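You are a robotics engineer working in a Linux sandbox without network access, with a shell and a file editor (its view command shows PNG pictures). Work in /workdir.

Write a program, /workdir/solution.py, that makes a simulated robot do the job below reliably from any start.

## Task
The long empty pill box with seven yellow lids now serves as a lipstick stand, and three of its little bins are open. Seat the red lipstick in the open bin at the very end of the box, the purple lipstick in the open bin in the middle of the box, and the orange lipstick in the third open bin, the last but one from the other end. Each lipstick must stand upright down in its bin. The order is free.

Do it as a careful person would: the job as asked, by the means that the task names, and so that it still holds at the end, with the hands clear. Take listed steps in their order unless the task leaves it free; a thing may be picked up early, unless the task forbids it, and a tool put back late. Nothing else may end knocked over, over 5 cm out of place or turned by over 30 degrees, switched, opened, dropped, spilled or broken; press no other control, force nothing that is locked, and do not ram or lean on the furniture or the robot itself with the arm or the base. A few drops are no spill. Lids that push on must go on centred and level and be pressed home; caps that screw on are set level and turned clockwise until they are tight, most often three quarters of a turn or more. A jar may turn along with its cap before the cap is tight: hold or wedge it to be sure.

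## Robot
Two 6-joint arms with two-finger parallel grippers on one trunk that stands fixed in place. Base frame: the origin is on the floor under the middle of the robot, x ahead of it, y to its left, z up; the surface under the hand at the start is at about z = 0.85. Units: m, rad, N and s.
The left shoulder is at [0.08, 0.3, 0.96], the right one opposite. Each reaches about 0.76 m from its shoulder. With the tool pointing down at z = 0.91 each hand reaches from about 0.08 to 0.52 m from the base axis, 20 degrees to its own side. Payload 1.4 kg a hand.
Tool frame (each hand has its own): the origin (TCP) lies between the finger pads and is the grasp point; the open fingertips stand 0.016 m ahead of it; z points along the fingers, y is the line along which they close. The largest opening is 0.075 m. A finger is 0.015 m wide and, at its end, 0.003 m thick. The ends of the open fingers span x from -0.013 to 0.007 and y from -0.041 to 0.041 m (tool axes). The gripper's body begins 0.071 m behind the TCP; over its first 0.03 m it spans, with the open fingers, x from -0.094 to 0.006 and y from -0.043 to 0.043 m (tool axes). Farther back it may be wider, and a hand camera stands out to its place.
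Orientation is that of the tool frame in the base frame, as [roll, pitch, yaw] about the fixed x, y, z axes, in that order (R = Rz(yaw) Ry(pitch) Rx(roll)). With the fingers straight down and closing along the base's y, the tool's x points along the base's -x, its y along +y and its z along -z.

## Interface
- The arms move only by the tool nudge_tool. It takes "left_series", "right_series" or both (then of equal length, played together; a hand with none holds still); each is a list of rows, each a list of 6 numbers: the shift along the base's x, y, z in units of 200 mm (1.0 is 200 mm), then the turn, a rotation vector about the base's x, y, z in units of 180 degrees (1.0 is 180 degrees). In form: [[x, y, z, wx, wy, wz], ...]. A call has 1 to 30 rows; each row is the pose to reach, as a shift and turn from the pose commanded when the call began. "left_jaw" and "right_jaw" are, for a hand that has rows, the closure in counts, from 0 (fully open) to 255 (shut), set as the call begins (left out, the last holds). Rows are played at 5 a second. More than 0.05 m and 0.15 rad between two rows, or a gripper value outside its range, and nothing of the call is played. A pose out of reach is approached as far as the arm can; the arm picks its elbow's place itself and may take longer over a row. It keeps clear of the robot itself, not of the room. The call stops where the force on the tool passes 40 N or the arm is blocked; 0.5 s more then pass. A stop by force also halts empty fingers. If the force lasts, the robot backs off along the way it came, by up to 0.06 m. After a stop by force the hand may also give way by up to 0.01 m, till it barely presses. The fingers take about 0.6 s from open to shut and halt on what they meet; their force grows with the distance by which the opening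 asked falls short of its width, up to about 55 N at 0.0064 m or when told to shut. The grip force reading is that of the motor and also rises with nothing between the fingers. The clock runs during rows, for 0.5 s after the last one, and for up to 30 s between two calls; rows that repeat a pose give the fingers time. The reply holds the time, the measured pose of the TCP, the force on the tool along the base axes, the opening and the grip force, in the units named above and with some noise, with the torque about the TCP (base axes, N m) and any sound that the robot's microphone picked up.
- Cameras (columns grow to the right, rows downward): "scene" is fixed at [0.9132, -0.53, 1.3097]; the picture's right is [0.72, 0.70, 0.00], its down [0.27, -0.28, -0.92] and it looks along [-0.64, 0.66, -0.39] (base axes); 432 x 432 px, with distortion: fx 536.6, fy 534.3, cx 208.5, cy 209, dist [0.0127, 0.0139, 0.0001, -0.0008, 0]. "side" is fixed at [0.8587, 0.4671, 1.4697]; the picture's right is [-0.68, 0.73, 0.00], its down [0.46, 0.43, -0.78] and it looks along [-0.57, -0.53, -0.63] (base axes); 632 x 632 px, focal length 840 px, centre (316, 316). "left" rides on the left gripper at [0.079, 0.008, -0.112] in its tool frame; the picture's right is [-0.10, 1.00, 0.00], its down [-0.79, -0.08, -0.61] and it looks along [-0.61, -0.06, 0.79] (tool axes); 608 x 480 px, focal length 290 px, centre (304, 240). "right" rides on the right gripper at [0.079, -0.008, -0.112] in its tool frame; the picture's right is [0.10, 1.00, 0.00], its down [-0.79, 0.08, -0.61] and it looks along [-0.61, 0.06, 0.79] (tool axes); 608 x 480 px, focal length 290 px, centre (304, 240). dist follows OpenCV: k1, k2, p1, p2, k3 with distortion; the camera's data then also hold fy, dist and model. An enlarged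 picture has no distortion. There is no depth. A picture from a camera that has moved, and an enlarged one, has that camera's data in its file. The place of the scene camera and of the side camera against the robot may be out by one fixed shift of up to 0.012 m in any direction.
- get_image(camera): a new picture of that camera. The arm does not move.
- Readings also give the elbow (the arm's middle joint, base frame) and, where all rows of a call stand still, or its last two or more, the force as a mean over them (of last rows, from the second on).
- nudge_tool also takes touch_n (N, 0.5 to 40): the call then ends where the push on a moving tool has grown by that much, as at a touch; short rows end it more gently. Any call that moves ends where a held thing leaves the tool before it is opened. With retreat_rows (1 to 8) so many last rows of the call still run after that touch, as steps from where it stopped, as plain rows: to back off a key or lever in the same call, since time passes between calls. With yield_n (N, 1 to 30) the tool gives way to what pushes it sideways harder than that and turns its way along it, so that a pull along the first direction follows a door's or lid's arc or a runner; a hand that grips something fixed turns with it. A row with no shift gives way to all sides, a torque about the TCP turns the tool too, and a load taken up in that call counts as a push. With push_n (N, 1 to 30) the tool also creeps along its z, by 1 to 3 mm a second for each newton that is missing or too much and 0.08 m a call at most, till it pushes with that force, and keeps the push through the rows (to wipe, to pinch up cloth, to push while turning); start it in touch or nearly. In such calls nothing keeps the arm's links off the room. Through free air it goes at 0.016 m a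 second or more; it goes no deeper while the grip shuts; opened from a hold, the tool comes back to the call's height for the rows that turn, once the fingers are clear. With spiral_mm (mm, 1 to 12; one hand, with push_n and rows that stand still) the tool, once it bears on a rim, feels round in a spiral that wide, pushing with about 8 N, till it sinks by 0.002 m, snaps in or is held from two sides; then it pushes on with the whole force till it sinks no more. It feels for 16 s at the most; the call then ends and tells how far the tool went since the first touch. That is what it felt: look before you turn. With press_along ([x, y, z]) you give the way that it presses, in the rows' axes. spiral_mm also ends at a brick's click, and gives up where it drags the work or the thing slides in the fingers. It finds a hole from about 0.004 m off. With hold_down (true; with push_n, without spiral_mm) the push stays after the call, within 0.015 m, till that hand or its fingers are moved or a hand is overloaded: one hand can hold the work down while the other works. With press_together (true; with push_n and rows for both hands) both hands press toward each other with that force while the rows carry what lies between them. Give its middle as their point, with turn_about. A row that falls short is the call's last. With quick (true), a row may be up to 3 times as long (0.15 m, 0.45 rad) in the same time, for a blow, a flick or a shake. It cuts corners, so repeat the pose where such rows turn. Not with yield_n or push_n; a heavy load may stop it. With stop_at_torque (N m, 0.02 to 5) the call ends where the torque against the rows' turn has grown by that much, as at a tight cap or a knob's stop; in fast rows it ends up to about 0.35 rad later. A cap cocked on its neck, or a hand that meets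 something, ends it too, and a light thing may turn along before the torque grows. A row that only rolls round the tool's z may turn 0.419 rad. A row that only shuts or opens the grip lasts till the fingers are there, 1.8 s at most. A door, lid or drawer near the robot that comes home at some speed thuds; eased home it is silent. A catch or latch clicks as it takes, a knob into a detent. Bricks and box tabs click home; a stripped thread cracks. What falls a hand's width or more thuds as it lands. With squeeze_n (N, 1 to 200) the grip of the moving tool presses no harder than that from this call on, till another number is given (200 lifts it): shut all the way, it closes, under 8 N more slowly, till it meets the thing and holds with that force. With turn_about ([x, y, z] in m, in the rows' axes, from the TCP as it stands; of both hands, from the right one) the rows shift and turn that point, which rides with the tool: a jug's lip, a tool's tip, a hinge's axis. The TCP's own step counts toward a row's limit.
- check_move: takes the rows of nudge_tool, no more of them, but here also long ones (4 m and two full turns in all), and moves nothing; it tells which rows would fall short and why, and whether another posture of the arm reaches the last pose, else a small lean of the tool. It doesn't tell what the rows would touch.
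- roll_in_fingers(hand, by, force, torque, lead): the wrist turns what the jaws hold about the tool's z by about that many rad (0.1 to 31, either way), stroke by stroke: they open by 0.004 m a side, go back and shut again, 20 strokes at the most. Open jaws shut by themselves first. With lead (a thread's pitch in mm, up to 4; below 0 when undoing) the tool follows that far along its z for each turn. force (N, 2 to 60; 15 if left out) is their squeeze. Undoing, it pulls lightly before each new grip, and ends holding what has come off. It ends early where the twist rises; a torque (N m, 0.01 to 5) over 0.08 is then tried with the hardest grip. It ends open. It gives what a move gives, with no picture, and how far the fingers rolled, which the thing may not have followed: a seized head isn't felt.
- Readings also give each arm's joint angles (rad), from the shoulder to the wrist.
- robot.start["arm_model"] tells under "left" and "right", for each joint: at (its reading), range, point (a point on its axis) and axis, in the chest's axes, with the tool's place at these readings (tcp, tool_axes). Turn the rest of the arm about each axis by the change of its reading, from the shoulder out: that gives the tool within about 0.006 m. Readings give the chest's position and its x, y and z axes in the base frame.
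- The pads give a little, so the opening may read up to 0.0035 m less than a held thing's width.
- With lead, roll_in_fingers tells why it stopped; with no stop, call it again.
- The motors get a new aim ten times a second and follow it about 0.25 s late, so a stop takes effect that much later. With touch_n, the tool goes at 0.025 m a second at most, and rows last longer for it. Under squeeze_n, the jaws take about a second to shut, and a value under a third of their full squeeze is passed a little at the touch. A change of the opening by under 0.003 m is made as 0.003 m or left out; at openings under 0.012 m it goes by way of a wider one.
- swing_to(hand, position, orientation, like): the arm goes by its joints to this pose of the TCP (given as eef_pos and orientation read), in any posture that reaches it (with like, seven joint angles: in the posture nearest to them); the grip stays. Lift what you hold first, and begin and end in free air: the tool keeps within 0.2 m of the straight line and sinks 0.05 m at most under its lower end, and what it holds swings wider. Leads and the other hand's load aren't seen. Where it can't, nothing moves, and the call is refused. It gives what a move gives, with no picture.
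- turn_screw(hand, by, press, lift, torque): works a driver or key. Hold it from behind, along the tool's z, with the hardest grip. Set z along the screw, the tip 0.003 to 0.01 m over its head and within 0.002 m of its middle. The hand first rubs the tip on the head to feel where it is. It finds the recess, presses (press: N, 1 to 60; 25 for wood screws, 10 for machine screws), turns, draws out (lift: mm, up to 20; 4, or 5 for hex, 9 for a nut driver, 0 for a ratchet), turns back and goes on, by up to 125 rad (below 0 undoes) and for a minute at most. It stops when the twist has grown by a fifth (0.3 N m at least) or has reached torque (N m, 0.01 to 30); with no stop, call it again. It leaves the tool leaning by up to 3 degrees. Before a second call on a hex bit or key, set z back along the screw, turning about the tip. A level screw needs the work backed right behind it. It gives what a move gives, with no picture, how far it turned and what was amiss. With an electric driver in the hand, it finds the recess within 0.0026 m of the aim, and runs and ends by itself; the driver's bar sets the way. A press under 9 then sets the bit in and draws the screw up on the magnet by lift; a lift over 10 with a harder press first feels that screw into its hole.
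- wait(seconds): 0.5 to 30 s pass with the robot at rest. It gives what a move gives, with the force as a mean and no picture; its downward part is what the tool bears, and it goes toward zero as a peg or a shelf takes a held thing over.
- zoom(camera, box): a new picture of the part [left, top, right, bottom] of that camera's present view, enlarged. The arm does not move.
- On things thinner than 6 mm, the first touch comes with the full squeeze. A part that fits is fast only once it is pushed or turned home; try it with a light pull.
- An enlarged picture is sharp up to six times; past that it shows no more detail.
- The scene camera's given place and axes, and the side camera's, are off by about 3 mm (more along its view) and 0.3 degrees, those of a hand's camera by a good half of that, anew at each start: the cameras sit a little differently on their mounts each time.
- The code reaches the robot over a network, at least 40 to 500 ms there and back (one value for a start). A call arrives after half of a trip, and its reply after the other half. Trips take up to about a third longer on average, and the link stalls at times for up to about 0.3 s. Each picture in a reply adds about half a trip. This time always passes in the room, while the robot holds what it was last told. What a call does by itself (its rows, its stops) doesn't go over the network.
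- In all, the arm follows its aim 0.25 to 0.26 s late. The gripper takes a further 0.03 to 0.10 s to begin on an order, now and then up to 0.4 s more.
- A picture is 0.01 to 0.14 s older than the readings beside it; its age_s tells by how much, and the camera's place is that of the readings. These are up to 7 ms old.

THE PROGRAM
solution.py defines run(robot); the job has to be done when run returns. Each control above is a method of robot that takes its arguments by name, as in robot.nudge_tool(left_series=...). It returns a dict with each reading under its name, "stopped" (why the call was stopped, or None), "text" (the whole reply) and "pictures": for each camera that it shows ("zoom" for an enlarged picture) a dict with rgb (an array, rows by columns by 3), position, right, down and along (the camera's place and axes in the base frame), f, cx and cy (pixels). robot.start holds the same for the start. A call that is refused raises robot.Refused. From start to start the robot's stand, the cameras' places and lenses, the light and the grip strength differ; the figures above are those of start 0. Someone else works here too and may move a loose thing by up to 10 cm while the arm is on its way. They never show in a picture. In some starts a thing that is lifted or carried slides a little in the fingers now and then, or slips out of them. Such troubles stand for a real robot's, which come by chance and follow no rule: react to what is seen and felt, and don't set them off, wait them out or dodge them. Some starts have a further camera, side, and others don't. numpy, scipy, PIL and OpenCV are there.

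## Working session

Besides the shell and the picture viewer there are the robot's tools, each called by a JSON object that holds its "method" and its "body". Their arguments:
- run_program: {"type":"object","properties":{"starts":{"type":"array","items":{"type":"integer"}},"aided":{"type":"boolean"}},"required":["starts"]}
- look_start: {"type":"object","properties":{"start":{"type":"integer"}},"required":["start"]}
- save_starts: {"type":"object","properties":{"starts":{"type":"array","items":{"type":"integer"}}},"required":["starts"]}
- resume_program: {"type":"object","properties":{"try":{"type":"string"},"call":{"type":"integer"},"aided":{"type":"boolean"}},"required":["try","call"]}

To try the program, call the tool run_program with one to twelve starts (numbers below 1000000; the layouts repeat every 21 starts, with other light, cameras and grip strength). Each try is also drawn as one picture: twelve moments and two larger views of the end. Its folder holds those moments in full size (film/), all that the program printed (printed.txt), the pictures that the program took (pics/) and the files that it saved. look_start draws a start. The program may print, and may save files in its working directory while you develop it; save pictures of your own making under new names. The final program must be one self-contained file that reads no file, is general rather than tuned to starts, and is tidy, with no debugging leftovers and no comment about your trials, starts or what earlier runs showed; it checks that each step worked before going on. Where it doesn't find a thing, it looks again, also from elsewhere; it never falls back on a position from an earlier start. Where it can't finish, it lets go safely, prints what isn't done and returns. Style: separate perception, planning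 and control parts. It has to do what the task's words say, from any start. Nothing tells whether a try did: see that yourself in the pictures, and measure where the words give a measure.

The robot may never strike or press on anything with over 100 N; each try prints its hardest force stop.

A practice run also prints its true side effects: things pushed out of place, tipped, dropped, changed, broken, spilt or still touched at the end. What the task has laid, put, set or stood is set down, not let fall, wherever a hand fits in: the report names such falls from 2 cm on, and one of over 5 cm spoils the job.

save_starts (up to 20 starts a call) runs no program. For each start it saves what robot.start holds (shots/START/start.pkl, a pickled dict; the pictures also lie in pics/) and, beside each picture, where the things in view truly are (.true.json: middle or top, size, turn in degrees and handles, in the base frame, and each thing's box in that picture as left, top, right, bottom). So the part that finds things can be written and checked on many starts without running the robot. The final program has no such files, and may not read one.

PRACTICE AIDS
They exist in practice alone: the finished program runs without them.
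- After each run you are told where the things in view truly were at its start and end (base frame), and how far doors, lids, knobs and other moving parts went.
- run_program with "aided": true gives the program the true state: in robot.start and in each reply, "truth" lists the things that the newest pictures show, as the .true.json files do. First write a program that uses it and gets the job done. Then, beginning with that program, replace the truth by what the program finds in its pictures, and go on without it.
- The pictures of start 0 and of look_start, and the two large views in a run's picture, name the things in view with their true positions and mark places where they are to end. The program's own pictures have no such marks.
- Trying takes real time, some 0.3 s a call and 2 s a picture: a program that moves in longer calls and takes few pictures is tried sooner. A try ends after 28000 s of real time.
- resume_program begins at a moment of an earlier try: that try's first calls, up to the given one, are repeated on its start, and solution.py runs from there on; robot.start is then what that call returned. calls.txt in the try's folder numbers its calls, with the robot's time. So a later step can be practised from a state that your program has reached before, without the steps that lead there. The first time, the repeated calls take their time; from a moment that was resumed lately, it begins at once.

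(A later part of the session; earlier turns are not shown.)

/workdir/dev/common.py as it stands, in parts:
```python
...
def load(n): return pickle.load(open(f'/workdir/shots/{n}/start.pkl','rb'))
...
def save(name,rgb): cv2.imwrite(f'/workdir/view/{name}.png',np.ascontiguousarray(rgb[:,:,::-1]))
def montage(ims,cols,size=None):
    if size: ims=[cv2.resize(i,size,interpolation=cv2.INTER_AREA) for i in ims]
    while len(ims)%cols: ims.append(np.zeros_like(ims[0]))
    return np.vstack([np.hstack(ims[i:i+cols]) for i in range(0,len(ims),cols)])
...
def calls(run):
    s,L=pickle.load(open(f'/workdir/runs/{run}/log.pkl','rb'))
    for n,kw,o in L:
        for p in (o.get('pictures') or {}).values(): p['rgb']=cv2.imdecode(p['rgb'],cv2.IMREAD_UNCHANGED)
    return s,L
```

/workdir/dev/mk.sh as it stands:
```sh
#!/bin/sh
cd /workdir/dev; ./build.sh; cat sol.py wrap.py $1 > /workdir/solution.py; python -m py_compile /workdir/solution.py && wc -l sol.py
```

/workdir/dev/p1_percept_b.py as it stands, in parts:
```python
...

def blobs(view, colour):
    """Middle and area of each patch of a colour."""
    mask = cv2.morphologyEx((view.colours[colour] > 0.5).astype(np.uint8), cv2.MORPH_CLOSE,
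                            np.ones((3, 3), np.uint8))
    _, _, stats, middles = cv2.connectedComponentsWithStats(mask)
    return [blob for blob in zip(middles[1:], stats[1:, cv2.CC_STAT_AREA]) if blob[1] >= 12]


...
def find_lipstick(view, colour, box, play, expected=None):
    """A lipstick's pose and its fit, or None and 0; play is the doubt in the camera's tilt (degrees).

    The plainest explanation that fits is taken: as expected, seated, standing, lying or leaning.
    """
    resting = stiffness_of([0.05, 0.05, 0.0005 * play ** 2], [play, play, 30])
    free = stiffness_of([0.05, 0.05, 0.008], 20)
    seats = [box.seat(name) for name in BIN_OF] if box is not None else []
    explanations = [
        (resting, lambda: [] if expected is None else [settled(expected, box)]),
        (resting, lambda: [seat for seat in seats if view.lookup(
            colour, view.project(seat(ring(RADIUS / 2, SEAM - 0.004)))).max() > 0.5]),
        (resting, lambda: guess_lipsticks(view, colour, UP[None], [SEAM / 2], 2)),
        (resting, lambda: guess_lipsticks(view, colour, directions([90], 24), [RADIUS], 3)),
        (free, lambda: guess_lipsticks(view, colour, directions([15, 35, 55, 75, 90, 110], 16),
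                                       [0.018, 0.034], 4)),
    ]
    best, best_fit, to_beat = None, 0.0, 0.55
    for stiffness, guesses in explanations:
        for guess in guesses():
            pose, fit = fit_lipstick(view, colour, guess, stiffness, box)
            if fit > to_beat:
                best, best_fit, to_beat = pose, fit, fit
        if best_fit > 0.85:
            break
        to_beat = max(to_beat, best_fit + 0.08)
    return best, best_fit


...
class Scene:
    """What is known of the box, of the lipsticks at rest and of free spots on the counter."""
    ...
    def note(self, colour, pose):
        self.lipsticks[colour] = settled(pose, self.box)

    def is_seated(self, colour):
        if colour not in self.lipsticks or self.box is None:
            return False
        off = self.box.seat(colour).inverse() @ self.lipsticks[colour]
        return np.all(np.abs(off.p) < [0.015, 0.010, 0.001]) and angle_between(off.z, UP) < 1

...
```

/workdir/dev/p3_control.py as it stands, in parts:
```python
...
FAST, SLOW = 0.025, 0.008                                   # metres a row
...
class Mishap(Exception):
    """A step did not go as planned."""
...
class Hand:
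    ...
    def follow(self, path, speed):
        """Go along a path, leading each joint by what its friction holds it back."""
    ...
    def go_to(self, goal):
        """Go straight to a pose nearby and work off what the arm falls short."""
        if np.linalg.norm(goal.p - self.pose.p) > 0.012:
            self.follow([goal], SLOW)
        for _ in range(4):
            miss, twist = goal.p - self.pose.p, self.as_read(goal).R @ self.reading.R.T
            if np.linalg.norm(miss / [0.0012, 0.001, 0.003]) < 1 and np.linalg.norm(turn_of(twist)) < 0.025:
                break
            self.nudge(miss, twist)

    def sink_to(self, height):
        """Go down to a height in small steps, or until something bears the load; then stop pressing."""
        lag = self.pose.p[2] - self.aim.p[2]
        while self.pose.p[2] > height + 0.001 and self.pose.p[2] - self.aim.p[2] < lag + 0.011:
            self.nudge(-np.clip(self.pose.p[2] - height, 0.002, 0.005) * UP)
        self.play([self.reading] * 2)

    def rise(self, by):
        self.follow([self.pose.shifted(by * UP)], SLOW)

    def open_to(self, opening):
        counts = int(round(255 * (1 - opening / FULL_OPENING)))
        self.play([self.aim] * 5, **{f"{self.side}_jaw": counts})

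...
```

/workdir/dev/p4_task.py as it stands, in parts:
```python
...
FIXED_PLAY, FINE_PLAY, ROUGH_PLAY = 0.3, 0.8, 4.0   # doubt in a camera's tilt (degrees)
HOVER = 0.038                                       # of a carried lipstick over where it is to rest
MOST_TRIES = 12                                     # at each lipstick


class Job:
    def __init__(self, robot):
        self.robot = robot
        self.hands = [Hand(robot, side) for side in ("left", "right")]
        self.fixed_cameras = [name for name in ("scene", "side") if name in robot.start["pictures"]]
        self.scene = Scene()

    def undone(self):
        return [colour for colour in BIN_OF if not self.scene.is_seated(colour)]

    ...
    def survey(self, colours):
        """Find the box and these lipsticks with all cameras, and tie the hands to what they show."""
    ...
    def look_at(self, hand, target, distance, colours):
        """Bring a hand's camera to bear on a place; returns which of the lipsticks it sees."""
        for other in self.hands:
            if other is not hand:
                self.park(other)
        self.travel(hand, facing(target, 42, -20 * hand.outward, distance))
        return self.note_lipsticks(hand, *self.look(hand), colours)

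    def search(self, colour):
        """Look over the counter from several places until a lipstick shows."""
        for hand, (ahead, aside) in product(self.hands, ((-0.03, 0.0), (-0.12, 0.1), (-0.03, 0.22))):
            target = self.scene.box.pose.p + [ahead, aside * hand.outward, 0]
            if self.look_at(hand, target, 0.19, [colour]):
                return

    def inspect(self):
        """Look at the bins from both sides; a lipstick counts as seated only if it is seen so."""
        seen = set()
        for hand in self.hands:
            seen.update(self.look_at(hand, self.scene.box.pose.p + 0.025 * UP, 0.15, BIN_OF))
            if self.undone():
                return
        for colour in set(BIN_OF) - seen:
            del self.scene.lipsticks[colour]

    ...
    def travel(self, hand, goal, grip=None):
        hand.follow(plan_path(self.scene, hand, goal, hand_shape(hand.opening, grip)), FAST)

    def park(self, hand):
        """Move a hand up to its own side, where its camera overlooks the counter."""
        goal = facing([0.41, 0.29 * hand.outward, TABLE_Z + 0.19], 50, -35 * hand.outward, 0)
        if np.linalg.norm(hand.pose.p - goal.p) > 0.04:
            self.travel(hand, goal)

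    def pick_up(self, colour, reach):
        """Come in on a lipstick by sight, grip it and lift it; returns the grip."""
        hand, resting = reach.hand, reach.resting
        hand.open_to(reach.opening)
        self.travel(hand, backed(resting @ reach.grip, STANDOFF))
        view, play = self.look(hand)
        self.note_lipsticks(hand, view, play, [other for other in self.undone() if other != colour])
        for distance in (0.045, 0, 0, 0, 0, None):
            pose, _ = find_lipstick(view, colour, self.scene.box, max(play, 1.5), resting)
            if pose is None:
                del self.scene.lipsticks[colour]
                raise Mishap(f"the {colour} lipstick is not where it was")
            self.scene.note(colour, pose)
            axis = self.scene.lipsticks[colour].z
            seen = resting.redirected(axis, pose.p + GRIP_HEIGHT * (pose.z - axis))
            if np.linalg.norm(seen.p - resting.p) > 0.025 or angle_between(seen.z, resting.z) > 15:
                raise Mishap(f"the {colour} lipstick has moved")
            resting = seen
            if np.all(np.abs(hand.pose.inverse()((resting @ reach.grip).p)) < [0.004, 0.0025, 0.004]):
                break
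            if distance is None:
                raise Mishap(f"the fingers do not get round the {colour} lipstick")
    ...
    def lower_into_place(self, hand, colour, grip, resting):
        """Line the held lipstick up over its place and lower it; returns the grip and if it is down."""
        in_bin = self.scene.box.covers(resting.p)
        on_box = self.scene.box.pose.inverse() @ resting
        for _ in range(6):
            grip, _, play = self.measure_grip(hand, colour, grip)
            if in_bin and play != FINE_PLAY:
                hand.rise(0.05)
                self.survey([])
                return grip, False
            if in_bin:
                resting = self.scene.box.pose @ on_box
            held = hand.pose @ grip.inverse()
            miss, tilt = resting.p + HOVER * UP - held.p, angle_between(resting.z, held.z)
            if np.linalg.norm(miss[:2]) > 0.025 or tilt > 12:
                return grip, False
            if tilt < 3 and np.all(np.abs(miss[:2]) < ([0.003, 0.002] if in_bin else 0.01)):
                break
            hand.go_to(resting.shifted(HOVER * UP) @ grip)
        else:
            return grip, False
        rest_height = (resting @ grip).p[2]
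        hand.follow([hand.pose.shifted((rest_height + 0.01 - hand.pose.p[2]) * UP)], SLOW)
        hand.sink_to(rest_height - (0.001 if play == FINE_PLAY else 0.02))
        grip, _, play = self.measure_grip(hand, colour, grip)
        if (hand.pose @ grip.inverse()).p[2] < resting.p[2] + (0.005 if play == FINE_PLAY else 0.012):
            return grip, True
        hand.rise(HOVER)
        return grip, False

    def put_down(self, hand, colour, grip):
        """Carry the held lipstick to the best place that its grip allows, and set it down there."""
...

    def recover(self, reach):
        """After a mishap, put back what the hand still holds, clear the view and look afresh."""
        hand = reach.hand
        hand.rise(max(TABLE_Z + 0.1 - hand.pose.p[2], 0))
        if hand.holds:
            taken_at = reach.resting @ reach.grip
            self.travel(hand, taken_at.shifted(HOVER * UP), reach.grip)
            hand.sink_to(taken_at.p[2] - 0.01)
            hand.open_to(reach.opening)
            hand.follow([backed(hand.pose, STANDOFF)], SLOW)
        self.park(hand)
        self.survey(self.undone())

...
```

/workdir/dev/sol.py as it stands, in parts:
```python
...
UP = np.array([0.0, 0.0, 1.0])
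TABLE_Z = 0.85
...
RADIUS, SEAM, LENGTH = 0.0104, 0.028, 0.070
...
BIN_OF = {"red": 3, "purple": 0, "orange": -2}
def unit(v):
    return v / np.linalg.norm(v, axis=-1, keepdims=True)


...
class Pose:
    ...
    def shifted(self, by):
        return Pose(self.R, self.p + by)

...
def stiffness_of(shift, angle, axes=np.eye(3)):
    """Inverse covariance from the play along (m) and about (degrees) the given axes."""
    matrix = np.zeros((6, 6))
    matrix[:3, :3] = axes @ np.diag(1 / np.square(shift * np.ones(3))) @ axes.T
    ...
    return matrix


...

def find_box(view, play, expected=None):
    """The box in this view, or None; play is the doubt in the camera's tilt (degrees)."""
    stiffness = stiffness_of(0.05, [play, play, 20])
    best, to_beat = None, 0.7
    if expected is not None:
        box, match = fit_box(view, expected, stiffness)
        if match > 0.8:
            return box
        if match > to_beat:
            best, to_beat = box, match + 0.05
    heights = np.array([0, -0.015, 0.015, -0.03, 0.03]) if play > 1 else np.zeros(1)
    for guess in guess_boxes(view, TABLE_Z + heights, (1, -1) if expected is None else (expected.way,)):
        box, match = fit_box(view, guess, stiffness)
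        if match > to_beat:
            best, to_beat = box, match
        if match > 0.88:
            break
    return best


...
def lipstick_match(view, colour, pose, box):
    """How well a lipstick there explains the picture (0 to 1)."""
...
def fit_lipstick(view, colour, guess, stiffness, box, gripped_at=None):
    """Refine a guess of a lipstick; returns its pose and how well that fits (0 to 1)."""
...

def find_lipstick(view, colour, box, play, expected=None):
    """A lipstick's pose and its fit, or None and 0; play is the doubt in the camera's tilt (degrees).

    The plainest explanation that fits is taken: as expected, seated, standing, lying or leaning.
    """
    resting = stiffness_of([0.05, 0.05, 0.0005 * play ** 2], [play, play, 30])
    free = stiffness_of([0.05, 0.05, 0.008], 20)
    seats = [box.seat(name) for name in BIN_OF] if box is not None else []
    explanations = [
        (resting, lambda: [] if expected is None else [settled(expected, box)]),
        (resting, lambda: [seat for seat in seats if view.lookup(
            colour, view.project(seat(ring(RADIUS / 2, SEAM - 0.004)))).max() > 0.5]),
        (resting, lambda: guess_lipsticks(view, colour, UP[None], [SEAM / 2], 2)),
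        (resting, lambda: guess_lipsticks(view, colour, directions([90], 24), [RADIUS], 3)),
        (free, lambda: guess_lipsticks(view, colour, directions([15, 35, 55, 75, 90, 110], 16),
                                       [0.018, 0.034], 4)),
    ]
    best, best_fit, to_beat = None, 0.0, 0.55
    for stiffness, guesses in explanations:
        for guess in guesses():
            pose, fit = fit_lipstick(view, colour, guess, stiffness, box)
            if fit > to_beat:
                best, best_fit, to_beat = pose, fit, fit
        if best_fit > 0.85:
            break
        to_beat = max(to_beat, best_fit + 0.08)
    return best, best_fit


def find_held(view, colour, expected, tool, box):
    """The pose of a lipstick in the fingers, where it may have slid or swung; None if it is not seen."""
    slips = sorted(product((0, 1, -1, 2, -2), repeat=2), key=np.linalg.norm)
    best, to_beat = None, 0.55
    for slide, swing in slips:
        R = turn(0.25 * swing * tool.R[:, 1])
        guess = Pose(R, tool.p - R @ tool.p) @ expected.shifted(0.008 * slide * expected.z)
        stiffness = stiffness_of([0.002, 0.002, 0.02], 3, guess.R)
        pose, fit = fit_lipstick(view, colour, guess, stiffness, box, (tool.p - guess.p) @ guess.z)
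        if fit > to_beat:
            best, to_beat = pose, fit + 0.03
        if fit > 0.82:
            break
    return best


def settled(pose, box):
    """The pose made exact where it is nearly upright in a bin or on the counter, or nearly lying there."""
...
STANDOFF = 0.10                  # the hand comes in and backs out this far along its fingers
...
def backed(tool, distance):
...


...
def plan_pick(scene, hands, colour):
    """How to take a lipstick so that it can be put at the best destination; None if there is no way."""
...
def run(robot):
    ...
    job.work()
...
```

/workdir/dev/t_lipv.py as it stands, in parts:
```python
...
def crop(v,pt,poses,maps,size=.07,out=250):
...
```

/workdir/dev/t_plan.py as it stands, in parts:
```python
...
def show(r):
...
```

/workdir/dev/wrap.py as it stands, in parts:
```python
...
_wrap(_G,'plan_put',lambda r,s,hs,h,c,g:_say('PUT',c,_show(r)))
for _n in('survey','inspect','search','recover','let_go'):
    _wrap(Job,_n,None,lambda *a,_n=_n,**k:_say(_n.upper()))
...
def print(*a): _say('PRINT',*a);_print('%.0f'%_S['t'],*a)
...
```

```bash
cd /workdir; cut -c1-190 runs/009_start35/trace.txt | awk '$1>25 && $1<60'; echo ......; cut -c1-190 runs/009_start35/trace.txt | awk '$1>150 && $1<196'
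```

```text
  26.2 #12   follow left to [483.8 120.4 901.8] miss [2.3 -0.7 2.6] [-0.4 -0.6 -0.2] op 49.9
  27.2 #13   nudge [2.3 -0.7 2.6] at [485.5 119.1 902.4]
  28.2 #14   nudge [-1.6 1.3 -0.6] at [485.5 119.2 902.4]
  29.3 #15   nudge [-1.6 1.2 -0.6] at [485.5 120.3 902.1]
  30.3 #16   nudge [-1.6 0.1 -0.3] at [485.1 120.6 902.0]
  30.3 #17   lip red ('[483.0 119.0 849.2]', '[0.2 -0.3 57.3]', '1.00')
  34.6 #18 shut 0.0206
  36.6 #19   follow left to [484.9 121.1 939.9] miss [0.5 -1.2 1.3] [-0.3 -0.5 0.1] op 20.6
  36.6 #20   box ('[581.5 -0.4 850.6]', '[-0.0 -0.1 -0.4]', '0.92')
  36.6 #20   error left [2.2 1.7 -6.3] [0.3 0.8 -1.6]
  36.6 #20   held red ('[482.1 120.7 885.5]', '[1.9 1.3 57.3]', 'slid', '[0.2 -0.3 0.2]', '2.2')
  36.6 #20   lip purple ('[487.3 -6.5 844.3]', '[2.3 -3.4 57.2]', '0.94')
  36.6 #20   lip orange None
  36.6 #20 PUT red left lean 46 th 46 az 2 at [582.0 94.9 853.0] ax [-0.0 0.0 1.0] op 0.050 sc 2.96
  40.6 #21 STOPPED stopped in row 12 (left hand): the held thing left the tool; the commanded pose is now the measured one
  40.6 #21 PRINT Starting over: stopped in row 12 (left hand): the held thing left the tool; the commanded pose is now the measured one
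  40.6 #21 RECOVER
  41.8 #22   follow left to [567.7 99.0 950.0] miss [0.7 -0.3 2.7] [-0.1 -0.4 0.0] op 0.8
  46.3 #23   follow left to [410.0 290.0 1040.0] miss [1.2 1.6 0.6] [-0.3 0.0 0.0] op 0.8
  46.3 #23 SURVEY
  46.3 #27   box ('[579.5 2.8 846.2]', '[0.1 -0.1 -0.1]', '0.91')
  46.3 #27   lip red ('[524.6 107.6 860.4]', '[-55.7 -13.6 -0.0]', '0.93')
  46.3 #27   lip purple ('[479.5 2.8 850.0]', '[-0.0 -0.1 57.3]', '0.98')
  46.3 #27   lip orange ('[479.5 -117.5 850.0]', '[-0.0 -0.0 57.3]', '0.99')
  46.3 #27   box ('[578.0 5.2 849.5]', '[-0.0 0.2 -0.1]', '0.94')
  46.3 #27   lip red ('[523.5 109.7 860.4]', '[-55.6 -14.0 0.0]', '0.93')
  46.3 #27   lip purple ('[479.9 3.2 850.0]', '[-0.1 0.1 57.3]', '0.95')
  46.3 #27   lip orange ('[479.2 -117.2 850.0]', '[-0.0 0.1 57.3]', '0.98')
  46.3 #27   box ('[576.2 7.7 838.8]', '[1.3 1.1 -0.3]', '0.90')
  46.3 #27   error left [0.9 0.7 -4.8] [-1.0 -0.3 -1.4]
  46.3 #27   lip red ('[522.5 110.4 860.4]', '[-56.2 -11.1 0.1]', '0.78')
  46.3 #27   lip purple ('[479.8 4.3 849.9]', '[-0.3 -0.1 57.3]', '0.98')
  46.3 #27   lip orange ('[479.6 -115.6 850.0]', '[-0.2 -0.4 57.3]', '0.94')
  46.3 #27   box ('[578.9 5.2 849.7]', '[0.1 -0.1 -0.2]', '0.92')
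  46.3 #27   error right [-3.3 1.6 -5.7] [0.4 1.5 -1.9]
  46.3 #27   lip red ('[502.1 90.2 866.2]', '[-46.7 -32.2 8.0]', '0.92')
  46.3 #27   lip purple ('[478.7 1.7 849.9]', '[-0.1 0.2 57.3]', '0.98')
  46.3 #27   lip orange ('[478.6 -118.7 849.9]', '[-0.2 0.1 57.3]', '0.86')
  46.3 #27 PICK purple right lean 45 th 45 az 20 at [478.7 1.7 850.0] ax [0.0 0.0 1.0] op 0.050 sc 2.96
  56.0 #29   follow right to [412.3 -22.5 972.7] miss [0.9 -1.2 3.0] [-0.3 -0.6 0.1] op 49.9
  56.0 #30   box ('[574.9 8.2 845.0]', '[0.9 1.9 0.2]', '0.94')
  56.0 #30   error right [-3.3 1.6 -5.8] [-0.5 -0.4 -1.9]
  56.0 #30   lip red ('[520.2 111.6 860.3]', '[-55.1 -15.8 0.3]', '0.88')
  56.0 #30   lip orange ('[477.6 -113.7 849.7]', '[0.4 -0.2 57.3]', '0.97')
  56.0 #30   lip purple ('[478.5 5.6 848.7]', '[1.0 0.8 57.3]', '0.99')
  58.8 #31   follow right to [449.5 -4.5 932.5] miss [0.4 -0.2 2.7] [0.1 -0.7 0.4] op 49.9
  58.8 #32   lip purple ('[479.0 3.3 848.9]', '[0.2 0.4 57.3]', '0.96')
......
 154.2 #97   follow right to [410.0 -290.0 1040.0] miss [3.5 -1.8 -0.6] [0.1 -0.5 0.5] op 50.4
 162.5 #99   follow left to [409.4 77.3 946.0] miss [0.9 -0.2 1.6] [0.0 -0.6 0.2] op 49.6
 162.5 #100   box ('[584.0 -8.2 857.8]', '[-1.3 -1.3 -0.6]', '0.91')
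 162.5 #100   error left [0.9 0.7 -6.6] [0.3 1.0 -1.4]
 162.5 #100   lip red ('[537.4 104.3 855.5]', '[-55.3 -14.3 -4.0]', '0.83')
 165.8 #101   follow left to [459.2 84.0 895.4] miss [2.3 -1.3 4.9] [-0.2 -0.7 0.1] op 49.6
 166.8 #102   nudge [2.3 -1.3 4.9] at [457.6 85.7 891.3]
 167.8 #103   nudge [1.6 -1.7 4.1] at [459.2 84.0 893.4]
 167.8 #104   lip red None
 167.8 #104 PRINT Starting over: the red lipstick is not where it was
 167.8 #104 RECOVER
 170.8 #105   follow left to [459.2 84.0 950.0] miss [-0.5 -1.0 1.5] [-0.2 -0.2 -0.2] op 49.6
 176.7 #106   follow left to [410.0 290.0 1040.0] miss [0.4 0.2 -0.4] [-0.2 0.3 -0.1] op 49.6
 176.7 #106 SURVEY
 176.7 #110   box ('[580.0 1.0 847.0]', '[0.1 -0.0 -0.2]', '0.82')
 176.7 #110   lip red ('[526.2 105.3 860.4]', '[-55.7 -13.6 -0.0]', '0.89')
 176.7 #110   box ('[578.2 5.2 849.3]', '[-0.0 0.2 -0.0]', '0.88')
 176.7 #110   lip red ('[524.2 107.9 860.4]', '[-55.6 -13.8 0.0]', '0.93')
 176.7 #110   box ('[576.9 6.3 837.0]', '[1.2 0.8 -0.2]', '0.88')
 176.7 #110   error left [1.3 -0.3 -2.1] [-1.0 0.2 -1.5]
 176.7 #110   lip red ('[523.8 108.1 860.4]', '[-55.6 -13.9 -0.1]', '0.80')
 176.7 #110   box ('[587.8 2.9 852.3]', '[-0.4 -2.1 0.3]', '0.90')
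 176.7 #110   error right [-6.5 -0.2 -1.3] [-0.0 2.0 -2.4]
 176.7 #110   lip red ('[522.0 107.1 860.4]', '[-55.1 -15.9 0.5]', '0.98')
 176.7 #110 PICK red left lean -50 th 40 az 16 at [522.0 107.1 860.4] ax [-1.0 -0.3 -0.0] op 0.050 sc 2.85
 187.1 #112   follow left to [410.3 74.9 946.0] miss [0.6 -2.2 3.1] [-0.2 -0.5 0.1] op 49.6
 187.1 #113   box ('[583.0 -8.9 859.0]', '[-1.2 -0.5 -0.6]', '0.91')
 187.1 #113   error left [1.3 -0.3 -7.8] [0.2 0.7 -1.5]
 187.1 #113   lip red ('[526.8 99.7 859.6]', '[-55.8 -13.1 -0.3]', '0.61')
 189.9 #114   follow left to [448.0 81.3 902.8] miss [2.4 -1.3 4.2] [-0.5 -0.8 -0.2] op 49.6
 191.0 #115   nudge [2.4 -1.3 4.2] at [447.7 81.2 898.3]
 192.0 #116   nudge [0.2 0.0 4.5] at [447.7 81.8 898.5]
 193.0 #117   nudge [0.2 -0.6 4.3] at [447.1 82.0 898.3]
 194.1 #118   nudge [0.8 -0.8 4.5] at [448.4 80.9 902.9]
 194.1 #119   lip red None
 194.1 #119 PRINT Starting over: the red lipstick is not where it was
 194.1 #119 RECOVER
```

```bash
cd /workdir/dev; cat > /tmp/a.py <<'E'
import sys;sys.path.insert(0,'/workdir/dev')
from common import *
s,L=calls('009_start35')
ims=[]
for i in (100,104,113,119):
    n,kw,o=L[i-1]; ims.append(list(o['pictures'].values())[0]['rgb'])
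save('a',montage(ims,2))
E
python /tmp/a.py
```

```text
(no output)
```

View /workdir/view/a.png

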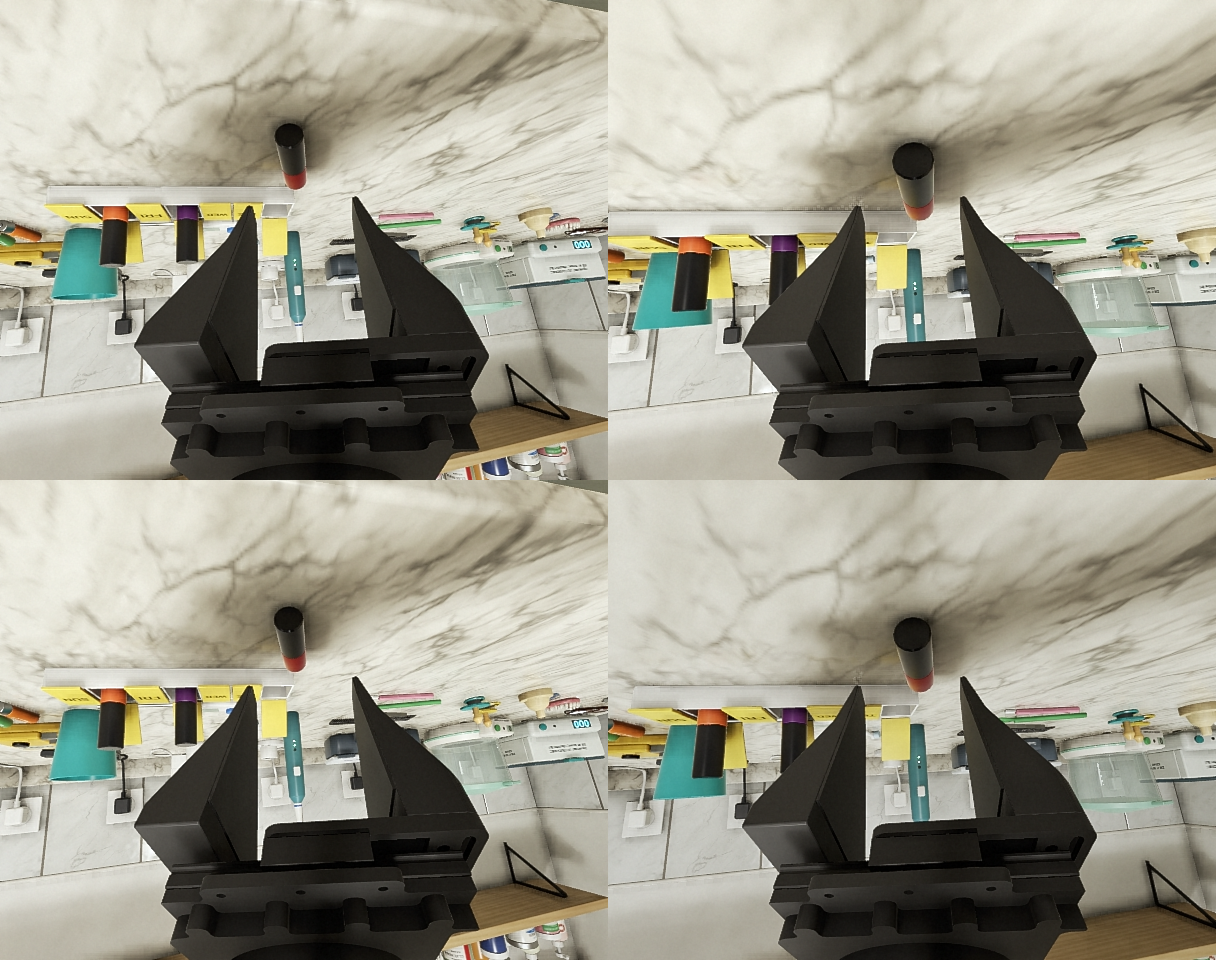

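```bash
cd /workdir/dev; cat t_lipv.py; cat > replay.py <<'E'
# replays a logged run with the current code and records the perception calls
import sys;sys.path.insert(0,'/workdir/dev')
from common import *
import sol
class Done(BaseException): pass
class Fake:
    class Refused(Exception): pass
    def __init__(s,run,upto=10**9):
        s.start,s.L=calls(run);s.i=0;s.upto=min(upto,len(s.L))
    def __getattr__(s,n):
        def call(**kw):
            if s.i>=s.upto or s.L[s.i][0]!=n: raise Done
            s.i+=1;return s.L[s.i-1][2]
        return call
def replay(run,upto=10**9):
    r=Fake(run,upto);rec=[];old={}
    for name in('find_lipstick','find_held','find_box'):
        old[name]=f=getattr(sol,name)
        def g(*a,f=f,name=name):
            import copy
            v=copy.copy(a[0]);o=f(*a);rec.append((name,r.i,(v,)+a[1:],o));return o
        setattr(sol,name,g)
    try: sol.run(r)
    except Done: pass
    for k,f in old.items(): setattr(sol,k,f)
    return rec
E
cat > /tmp/a.py <<'E'
import sys;sys.path.insert(0,'/workdir/dev')
from replay import *
rec=replay('009_start35',120)
pickle.dump([r for r in rec if r[1] in (20,27,100,104,113,119)],open('/tmp/rec.pkl','wb'))
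for r in rec[-6:]: print(r[0],r[1],r[3])
E
time python /tmp/a.py
```

```text
from common import *
from sol import *
def crop(v,pt,poses,maps,size=.07,out=250):
    u=v.project(pt);r=size*v.f/v.depth(pt);k=out/(2*r)
    M=np.array([[k,0,-(u[0]-r)*k],[0,k,-(u[1]-r)*k]])
    im=cv2.warpAffine((np.clip(v.rgb,0,1)*255).astype(np.uint8),M,(out,out),flags=cv2.INTER_CUBIC)
    for p in poses:
        if p is None: continue
        for c in (tube(0,SEAM),tube(SEAM,LENGTH)):
            h=cv2.convexHull(((v.project(p(c))-u+r)*k).astype(np.float32));cv2.polylines(im,[np.rint(h*16).astype(np.int32)],True,(0,255,0),1,cv2.LINE_AA,4)
    m=np.dstack([np.clip(v.colours[x],0,1)*255 for x in maps]).astype(np.uint8)
    return [im,cv2.warpAffine(m,M,(out,out),flags=cv2.INTER_NEAREST)]
if __name__=='__main__':
  ims=[]
  for n,cam,c in ((2,'side','red'),(3,'scene','purple'),(4,'scene','red'),(4,'side','orange'),(12,'scene','purple'),(12,'side','orange'),(14,'scene','purple'),(20,'scene','purple'),(32,'side','red')):
    s=load(n);T=truth(n);v=View(s['pictures'][cam]);b=find_box(v,.3)
    off=b.pose.p-np.r_[np.array(T['purple lipstick']['centre'][:2])+[.1,0],.85]
    v.camera=v.camera.shifted(-off);b=Box(b.pose.shifted(-off),b.way)
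    p,f=find_lipstick(v,c,b,.3)
    ims+=crop(v,np.array(T[c+' lipstick']['centre']),[p],(c,'dull','black'))
  save('v1',montage(ims,6))
Starting over: stopped in row 12 (left hand): the held thing left the tool; the commanded pose is now the measured one
Starting over: the red lipstick is not where it was
Starting over: the red lipstick is not where it was
find_lipstick 110 (Pose(R=array([[ 0.0018,  0.2432, -0.97  ],
       [ 0.0005, -0.97  , -0.2432],
       [-1.    , -0.    , -0.0018]]), p=array([0.5238, 0.1081, 0.8604])), np.float64(0.7996597916069841))
find_box 110 Box(pose=Pose(R=array([[ 0.9993, -0.0046, -0.0375],
       [ 0.0049,  1.    ,  0.0071],
       [ 0.0375, -0.0072,  0.9993]]), p=array([0.5878, 0.0029, 0.8523])), way=1)
find_lipstick 110 (Pose(R=array([[-0.0084,  0.2767, -0.9609],
       [-0.0023, -0.961 , -0.2767],
       [-1.    , -0.0001,  0.0087]]), p=array([0.522 , 0.1071, 0.8604])), np.float64(0.9814455125566814))
find_box 113 Box(pose=Pose(R=array([[ 0.9999,  0.0112, -0.0084],
       [-0.011 ,  0.9997,  0.021 ],
       [ 0.0087, -0.0209,  0.9997]]), p=array([ 0.583 , -0.0089,  0.859 ])), way=1)
find_lipstick 113 (Pose(R=array([[-0.0054, -0.2278, -0.9737],
       [-0.0014,  0.9737, -0.2278],
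       [ 1.    ,  0.0001, -0.0056]]), p=array([0.5268, 0.0997, 0.8596])), np.float64(0.6073271049999428))
find_lipstick 119 (None, 0.0)
real	0m13.035s
user	0m12.379s
sys	0m0.701s
```

```bash
cd /workdir/dev; cat > /tmp/a.py <<'E'
import sys;sys.path.insert(0,'/workdir/dev')
from t_lipv import *
rec=pickle.load(open('/tmp/rec.pkl','rb'))
ims=[]
for name,i,a,o in rec:
    if name=='find_lipstick' and a[1]=='red' and i>=100:
        v,c,box,play,exp=a
        resting = stiffness_of([0.05, 0.05, 0.0005 * play ** 2], [play, play, 30])
        g=settled(exp,box)
        p,f=fit_lipstick(v,c,g,resting,box)
        print(i,p.p,p.z,f,lipstick_match(v,c,p,box),o)
        ims+=crop(v,g([0,0,.035]),[p],(c,'dull','black'),size=.04,out=300)
save('a',montage(ims,4))
E
python /tmp/a.py
```

```text
100 [0.5275 0.101  0.8596] [-0.9737 -0.2277 -0.0059] 0.637762011932934 0.8469135802469135 (Pose(R=array([[ 0.0657,  0.251 , -0.9658],
       [ 0.022 , -0.968 , -0.25  ],
       [-0.9976, -0.0048, -0.0691]]), p=array([0.5374, 0.1043, 0.8555])), np.float64(0.8316305836183683))
104 [0.5266 0.1031 0.8604] [-0.973  -0.2307 -0.0099] 0.32685150181445827 0.4365079365079365 (None, 0.0)
113 [0.5268 0.0997 0.8596] [-0.9737 -0.2278 -0.0056] 0.6073271049999428 0.8148148148148148 (Pose(R=array([[-0.0054, -0.2278, -0.9737],
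       [-0.0014,  0.9737, -0.2278],
       [ 1.    ,  0.0001, -0.0056]]), p=array([0.5268, 0.0997, 0.8596])), np.float64(0.6073271049999428))
119 [0.5275 0.102  0.8599] [-0.9727 -0.2319 -0.0126] 0.38827884620825437 0.5357142857142857 (None, 0.0)
```

View /workdir/view/a.png

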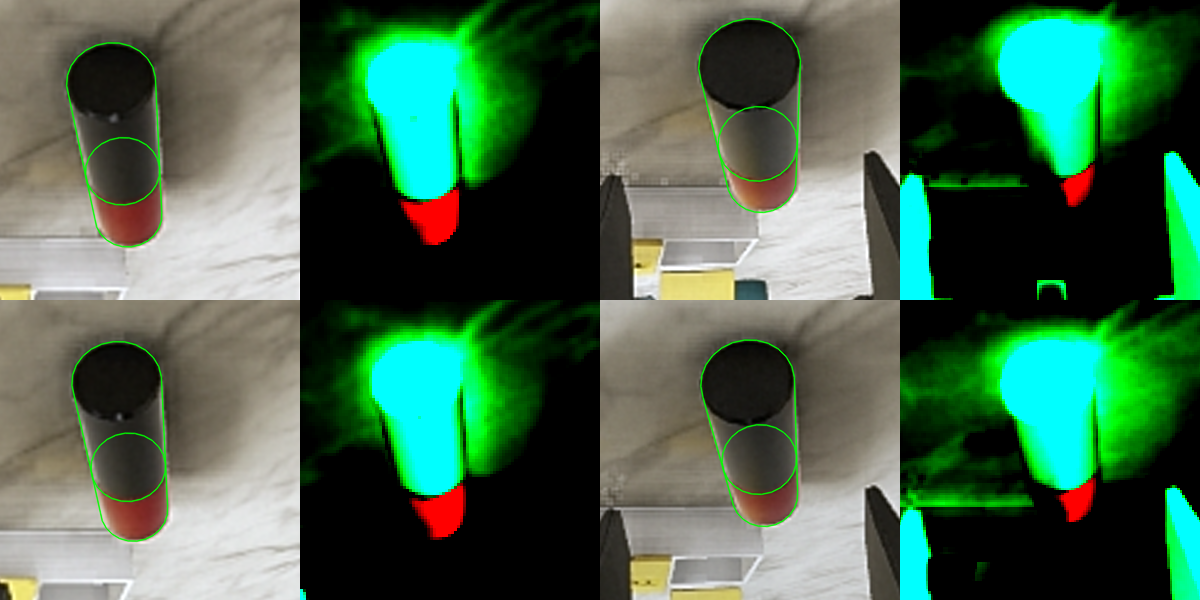

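```bash
cd /workdir/dev; python - <<'E'
p=open('p1_percept_b.py').read()
a=p.index('def blobs')
p=p[:a]+'''def clarity(view, pose):
    """How plainly a lipstick shows its colours (0.25 to 1): seen end-on, its side mirrors the room."""
    sight = unit(pose([0, 0, SEAM]) - view.camera.p)
    return np.interp(np.linalg.norm(np.cross(sight, pose.z)), (0.25, 0.7), (0.25, 1))


'''+p[a:]
p=p.replace('''    explanations = [
        (resting, lambda: [] if expected is None else [settled(expected, box)]),
''','''    explanations = [
''')
p=p.replace('''    best, best_fit, to_beat = None, 0.0, 0.55
    for stiffness, guesses in explanations:
        for guess in guesses():
            pose, fit = fit_lipstick(view, colour, guess, stiffness, box)
            if fit > to_beat:
                best, best_fit, to_beat = pose, fit, fit
        if best_fit > 0.85:
            break
        to_beat = max(to_beat, best_fit + 0.08)
    return best, best_fit
''','''    best, best_fit = None, 0.0
    if expected is not None:
        pose, fit = fit_lipstick(view, colour, settled(expected, box), resting, box)
        if fit > 0.55 * clarity(view, pose):
            best, best_fit = pose, min(fit / clarity(view, pose), 1)
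    for stiffness, guesses in explanations:
        if best_fit > 0.85:
            break
        to_beat = max(0.55, best_fit + 0.08)
        for guess in guesses():
            pose, fit = fit_lipstick(view, colour, guess, stiffness, box)
            if fit > to_beat:
                best, best_fit, to_beat = pose, fit, fit
    return best, best_fit
''')
open('p1_percept_b.py','w').write(p)

p=open('p3_control.py').read()
p=p.replace("[0.0012, 0.001, 0.003]","[0.0022, 0.0013, 0.004]")
open('p3_control.py','w').write(p)

p=open('p4_task.py').read()
p=p.replace('''        self.scene = Scene()

''','''        self.scene = Scene()
        self.last_pick = None

''',1)
a=p.index('    def search');b=p.index('    def inspect')
p=p[:a]+'''    def search(self, colour):
        """Look over the counter from several places until the box and a lipstick show."""
        for (ahead, aside), hand in product(((-0.03, 0.0), (-0.03, 0.22), (-0.12, 0.1)), self.hands):
            if self.scene.box is not None and colour in self.scene.lipsticks:
                return
            middle = WORK_MIDDLE if self.scene.box is None else self.scene.box.pose.p
            self.look_at(hand, middle + [ahead, aside * hand.outward, 0], 0.19, self.undone())

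'''+p[b:]
p=p.replace('''MOST_TRIES = 12 ''','''WORK_MIDDLE = np.array([0.55, 0.0, TABLE_Z])        # of the counter that both hands reach
MOST_TRIES = 12 ''')
p=p.replace('''        hand, resting = reach.hand, reach.resting
        hand.open_to''','''        hand, resting, self.last_pick = reach.hand, reach.resting, reach
        hand.open_to''')
p=p.replace('''            if pose is None:
                del self.scene.lipsticks[colour]
                raise Mishap(f"the {colour} lipstick is not where it was")
            self.scene.note(colour, pose)
''','''            if pose is None and clarity(view, resting) > 0.6:
                del self.scene.lipsticks[colour]
                raise Mishap(f"the {colour} lipstick is not where it was")
            pose = pose or resting
            self.scene.note(colour, pose)
''')
p=p.replace('''        hand.sink_to(rest_height - (0.001 if play == FINE_PLAY else 0.02))
''','''        hand.sink_to(rest_height + (0.001 if in_bin else -0.02))
''')
a=p.index('    def recover')
p=p[:a]+'''    def clear_hands(self):
        """Put back what a hand still holds, and move both hands out of the way."""
        pick = self.last_pick
        if pick is not None:
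            pick.hand.rise(max(TABLE_Z + 0.09 - pick.hand.pose.p[2], 0))
            if pick.hand.holds:
                taken_at = pick.resting @ pick.grip
                self.travel(pick.hand, taken_at.shifted(HOVER * UP), pick.grip)
                pick.hand.sink_to(taken_at.p[2] - 0.02)
                pick.hand.open_to(pick.opening)
                pick.hand.follow([backed(pick.hand.pose, STANDOFF)], SLOW)
            self.last_pick = None
        for hand in self.hands:
            self.park(hand)

    # The whole

    def move(self, colour):
        """Bring a lipstick to its bin, or a step nearer to it."""
        self.search(colour)
        if self.scene.box is None or colour not in self.scene.lipsticks:
            raise Impasse("the box is not to be seen" if self.scene.box is None
                          else f"the {colour} lipstick is not to be seen")
        if self.scene.is_seated(colour):
            return
        reach = plan_pick(self.scene, self.hands, colour)
        if reach is None:
            del self.scene.lipsticks[colour]
            raise Impasse(f"there is no way to take the {colour} lipstick")
        for hand in self.hands:
            if hand is not reach.hand:
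                self.park(hand)
        self.put_down(reach.hand, colour, self.pick_up(colour, reach))

    def work(self):
        """Take turns at the lipsticks until all are seen seated; after a mishap, look afresh."""
        tries, surveyed, inspected = dict.fromkeys(BIN_OF, 0), False, False
        while not inspected:
            colour = min(self.undone() or BIN_OF, key=tries.get)
            if tries[colour] >= MOST_TRIES:
                break
            tries[colour] += 1
            try:
                if not surveyed:
                    self.clear_hands()
                    self.survey(self.undone())
                    surveyed = True
                if colour in self.undone():
                    self.move(colour)
                if not self.undone():
                    self.inspect()
                    inspected = not self.undone()
            except Mishap as mishap:
                print(f"Looking afresh: {mishap}.")
                tries[colour] += 3 * isinstance(mishap, Impasse)
                surveyed = False
        try:
            self.clear_hands()
        except Mishap as mishap:
            print(f"The hands are not parked: {mishap}.")


def run(robot):
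    job = Job(robot)
    job.work()
    undone = job.undone()
    print(f"Not seated: {', '.join(undone)}." if undone else "All three lipsticks stand in their bins.")
'''
p=p.replace('''class Job:
''','''class Impasse(Mishap):
    """There is nothing to try as things stand."""


class Job:
''')
open('p4_task.py','w').write(p)
p=open('wrap.py').read()
p=p.replace("'recover'","'clear_hands'")
open('wrap.py','w').write(p)
E
./mk.sh
```

```text
1268 sol.py
```

{"method": "run_program", "body": {"starts": [35,8]}}

```text
start 35: the program ran to its end; ended at 163 s after 91 calls; force stops 0; side effects: none; picture: runs/010_start35/film.png
truly, at the start (base frame, m): red lipstick middle [0.48, 0.12, 0.882], turned -90.0 degrees; monday cell of the morning pill box top [0.58, 0.095, 0.853], turned -90.0 degrees; purple lipstick middle [0.48, 0.0, 0.882], turned -90.0 degrees; thursday cell of the morning pill box top [0.58, 0.0, 0.853], turned -90.0 degrees; orange lipstick middle [0.48, -0.12, 0.882], turned -90.0 degrees; saturday cell of the morning pill box top [0.58, -0.063, 0.853], turned -90.0 degrees; lipstick cap middle [0.48, 0.12, 0.899], turned -90.0 degrees; lipstick cap middle [0.48, -0.12, 0.899], turned -90.0 degrees; oils drawer middle [0.571, 0.314, 0.716], slid to 0.0 (shut 0.0, open 0.312); cuticle pusher middle [0.655, 0.298, 0.854], turned -86.0 degrees; sunday lid of the morning pill box middle [0.577, -0.095, 0.872], turned to -0.0 degrees (shut 0.0, open 115.0); battery drawer middle [0.571, -0.164, 0.716], slid to 0.0 (shut 0.0, open 0.312); rechargeable battery middle [0.672, -0.259, 0.857], turned 80.0 degrees; rechargeable battery middle [0.688, -0.291, 0.857], turned -70.0 degrees; monday lid of the morning pill box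 middle [0.611, 0.095, 0.892], turned to 115.0 degrees (shut 0.0, open 115.0); rechargeable battery middle [0.672, -0.199, 0.857], turned -82.0 degrees
truly, at the end (base frame, m): red lipstick middle [0.577, 0.098, 0.885], turned -80.0 degrees; monday cell of the morning pill box top [0.58, 0.095, 0.853], turned -90.0 degrees; purple lipstick middle [0.574, -0.002, 0.885], turned -102.0 degrees; thursday cell of the morning pill box top [0.58, 0.0, 0.853], turned -90.0 degrees; orange lipstick middle [0.58, -0.063, 0.885], turned -101.0 degrees; saturday cell of the morning pill box top [0.58, -0.063, 0.853], turned -90.0 degrees; lipstick cap middle [0.577, 0.098, 0.902], turned -80.0 degrees; sunday lid of the morning pill box middle [0.576, -0.095, 0.872], turned to -0.0 degrees (shut 0.0, open 115.0); cuticle pusher middle [0.655, 0.298, 0.854], turned -86.0 degrees; lipstick cap middle [0.58, -0.063, 0.902], turned -101.0 degrees; monday lid of the morning pill box middle [0.611, 0.095, 0.892], turned to 115.0 degrees (shut 0.0, open 115.0); rechargeable battery middle [0.672, -0.259, 0.857], turned 80.0 degrees; tuesday lid of the morning pill box middle [0.576, 0.064, 0.872], turned to -0.0 degrees (shut 0.0, open 115.0); rechargeable battery middle [0.672, -0.199, 0.857], turned -82.0 degrees; rechargeable battery middle [0.688, -0.291, 0.857], turned -70.0 degrees; saturday lid of the morning pill box middle [0.611, -0.063, 0.892], turned to 115.0 degrees (shut 0.0, open 115.0)
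truly, parts that move: oils drawer slides from 0 (shut) to 312 (open) mm: 0 at the start, 0 to 0 on the way, 0 at the end; sunday lid of the morning pill box turns from 0 (shut) to 115 (open) degrees: -0 at the start, -0 to -0 on the way, -0 at the end; battery drawer slides from 0 (shut) to 312 (open) mm: 0 at the start, 0 to 0 on the way, 0 at the end; monday lid of the morning pill box turns from 0 (shut) to 115 (open) degrees: 115 at the start, 115 to 115 on the way, 115 at the end; tuesday lid of the morning pill box turns from 0 (shut) to 115 (open) degrees: -0 at the start, -0 to -0 on the way, -0 at the end; wednesday lid of the morning pill box turns from 0 (shut) to 115 (open) degrees: -0 at the start, -0 to -0 on the way, -0 at the end; thursday lid of the morning pill box turns from 0 (shut) to 115 (open) degrees: 115 at the start, 115 to 115 on the way, 115 at the end; friday lid of the morning pill box turns from 0 (shut) to 115 (open) degrees: -0 at the start, -0 to -0 on the way, -0 at the end
163 All three lipsticks stand in their bins.

start 8: the program ran to its end; ended at 188 s after 84 calls; force stops 0; side effects: none; picture: runs/010_start8/film.png
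truly, at the start (base frame, m): red lipstick middle [0.48, 0.12, 0.882], turned -90.0 degrees; monday cell of the morning pill box top [0.58, 0.095, 0.853], turned -90.0 degrees; purple lipstick middle [0.48, 0.0, 0.882], turned -90.0 degrees; thursday cell of the morning pill box top [0.58, 0.0, 0.853], turned -90.0 degrees; orange lipstick middle [0.48, -0.12, 0.882], turned -90.0 degrees; saturday cell of the morning pill box top [0.58, -0.063, 0.853], turned -90.0 degrees; lipstick cap middle [0.48, 0.12, 0.899], turned -90.0 degrees; lipstick cap middle [0.48, -0.12, 0.899], turned -90.0 degrees; oils drawer middle [0.571, 0.314, 0.716], slid to 0.0 (shut 0.0, open 0.312); cuticle pusher middle [0.655, 0.298, 0.854], turned -86.0 degrees; sunday lid of the morning pill box middle [0.577, -0.095, 0.872], turned to -0.0 degrees (shut 0.0, open 115.0); battery drawer middle [0.571, -0.164, 0.716], slid to 0.0 (shut 0.0, open 0.312); monday lid of the morning pill box middle [0.611, 0.095, 0.892], turned to 115.0 degrees (shut 0.0, open 115.0); tuesday lid of the morning pill box middle [0.577, 0.064, 0.872], turned to -0.0 degrees (shut 0.0, open 115.0); lipstick cap middle [0.48, 0.0, 0.899], turned -90.0 degrees; calcium tablet middle [0.658, -0.467, 0.857], turned -90.0 degrees
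truly, at the end (base frame, m): red lipstick middle [0.578, 0.097, 0.885], turned -79.0 degrees; monday cell of the morning pill box top [0.58, 0.095, 0.853], turned -90.0 degrees; purple lipstick middle [0.577, 0.003, 0.885], turned -69.0 degrees; thursday cell of the morning pill box top [0.58, 0.0, 0.853], turned -90.0 degrees; orange lipstick middle [0.577, -0.064, 0.885], turned -103.0 degrees; saturday cell of the morning pill box top [0.58, -0.063, 0.853], turned -90.0 degrees; lipstick cap middle [0.578, 0.097, 0.902], turned -79.0 degrees; cuticle pusher middle [0.655, 0.298, 0.854], turned -86.0 degrees; sunday lid of the morning pill box middle [0.576, -0.095, 0.872], turned to -0.0 degrees (shut 0.0, open 115.0); monday lid of the morning pill box middle [0.611, 0.095, 0.892], turned to 115.0 degrees (shut 0.0, open 115.0); lipstick cap middle [0.577, -0.064, 0.902], turned -103.0 degrees; tuesday lid of the morning pill box middle [0.577, 0.064, 0.872], turned to -0.0 degrees (shut 0.0, open 115.0); rechargeable battery middle [0.672, -0.259, 0.857], turned 80.0 degrees; rechargeable battery middle [0.672, -0.199, 0.857], turned -82.0 degrees; rechargeable battery middle [0.688, -0.291, 0.857], turned -70.0 degrees; saturday lid of the morning pill box middle [0.611, -0.063, 0.892], turned to 115.0 degrees (shut 0.0, open 115.0)
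truly, parts that move: oils drawer slides from 0 (shut) to 312 (open) mm: 0 at the start, 0 to 0 on the way, 0 at the end; sunday lid of the morning pill box turns from 0 (shut) to 115 (open) degrees: -0 at the start, -0 to -0 on the way, -0 at the end; battery drawer slides from 0 (shut) to 312 (open) mm: 0 at the start, 0 to 0 on the way, 0 at the end; monday lid of the morning pill box turns from 0 (shut) to 115 (open) degrees: 115 at the start, 115 to 115 on the way, 115 at the end; tuesday lid of the morning pill box turns from 0 (shut) to 115 (open) degrees: -0 at the start, -0 to -0 on the way, -0 at the end; monday lid of the evening pill box turns from 0 (shut) to 115 (open) degrees: -0 at the start, -0 to -0 on the way, -0 at the end; saturday lid of the morning pill box turns from 0 (shut) to 115 (open) degrees: 115 at the start, 115 to 115 on the way, 115 at the end; friday lid of the morning pill box turns from 0 (shut) to 115 (open) degrees: -0 at the start, -0 to -0 on the way, -0 at the end
188 All three lipsticks stand in their bins.
```

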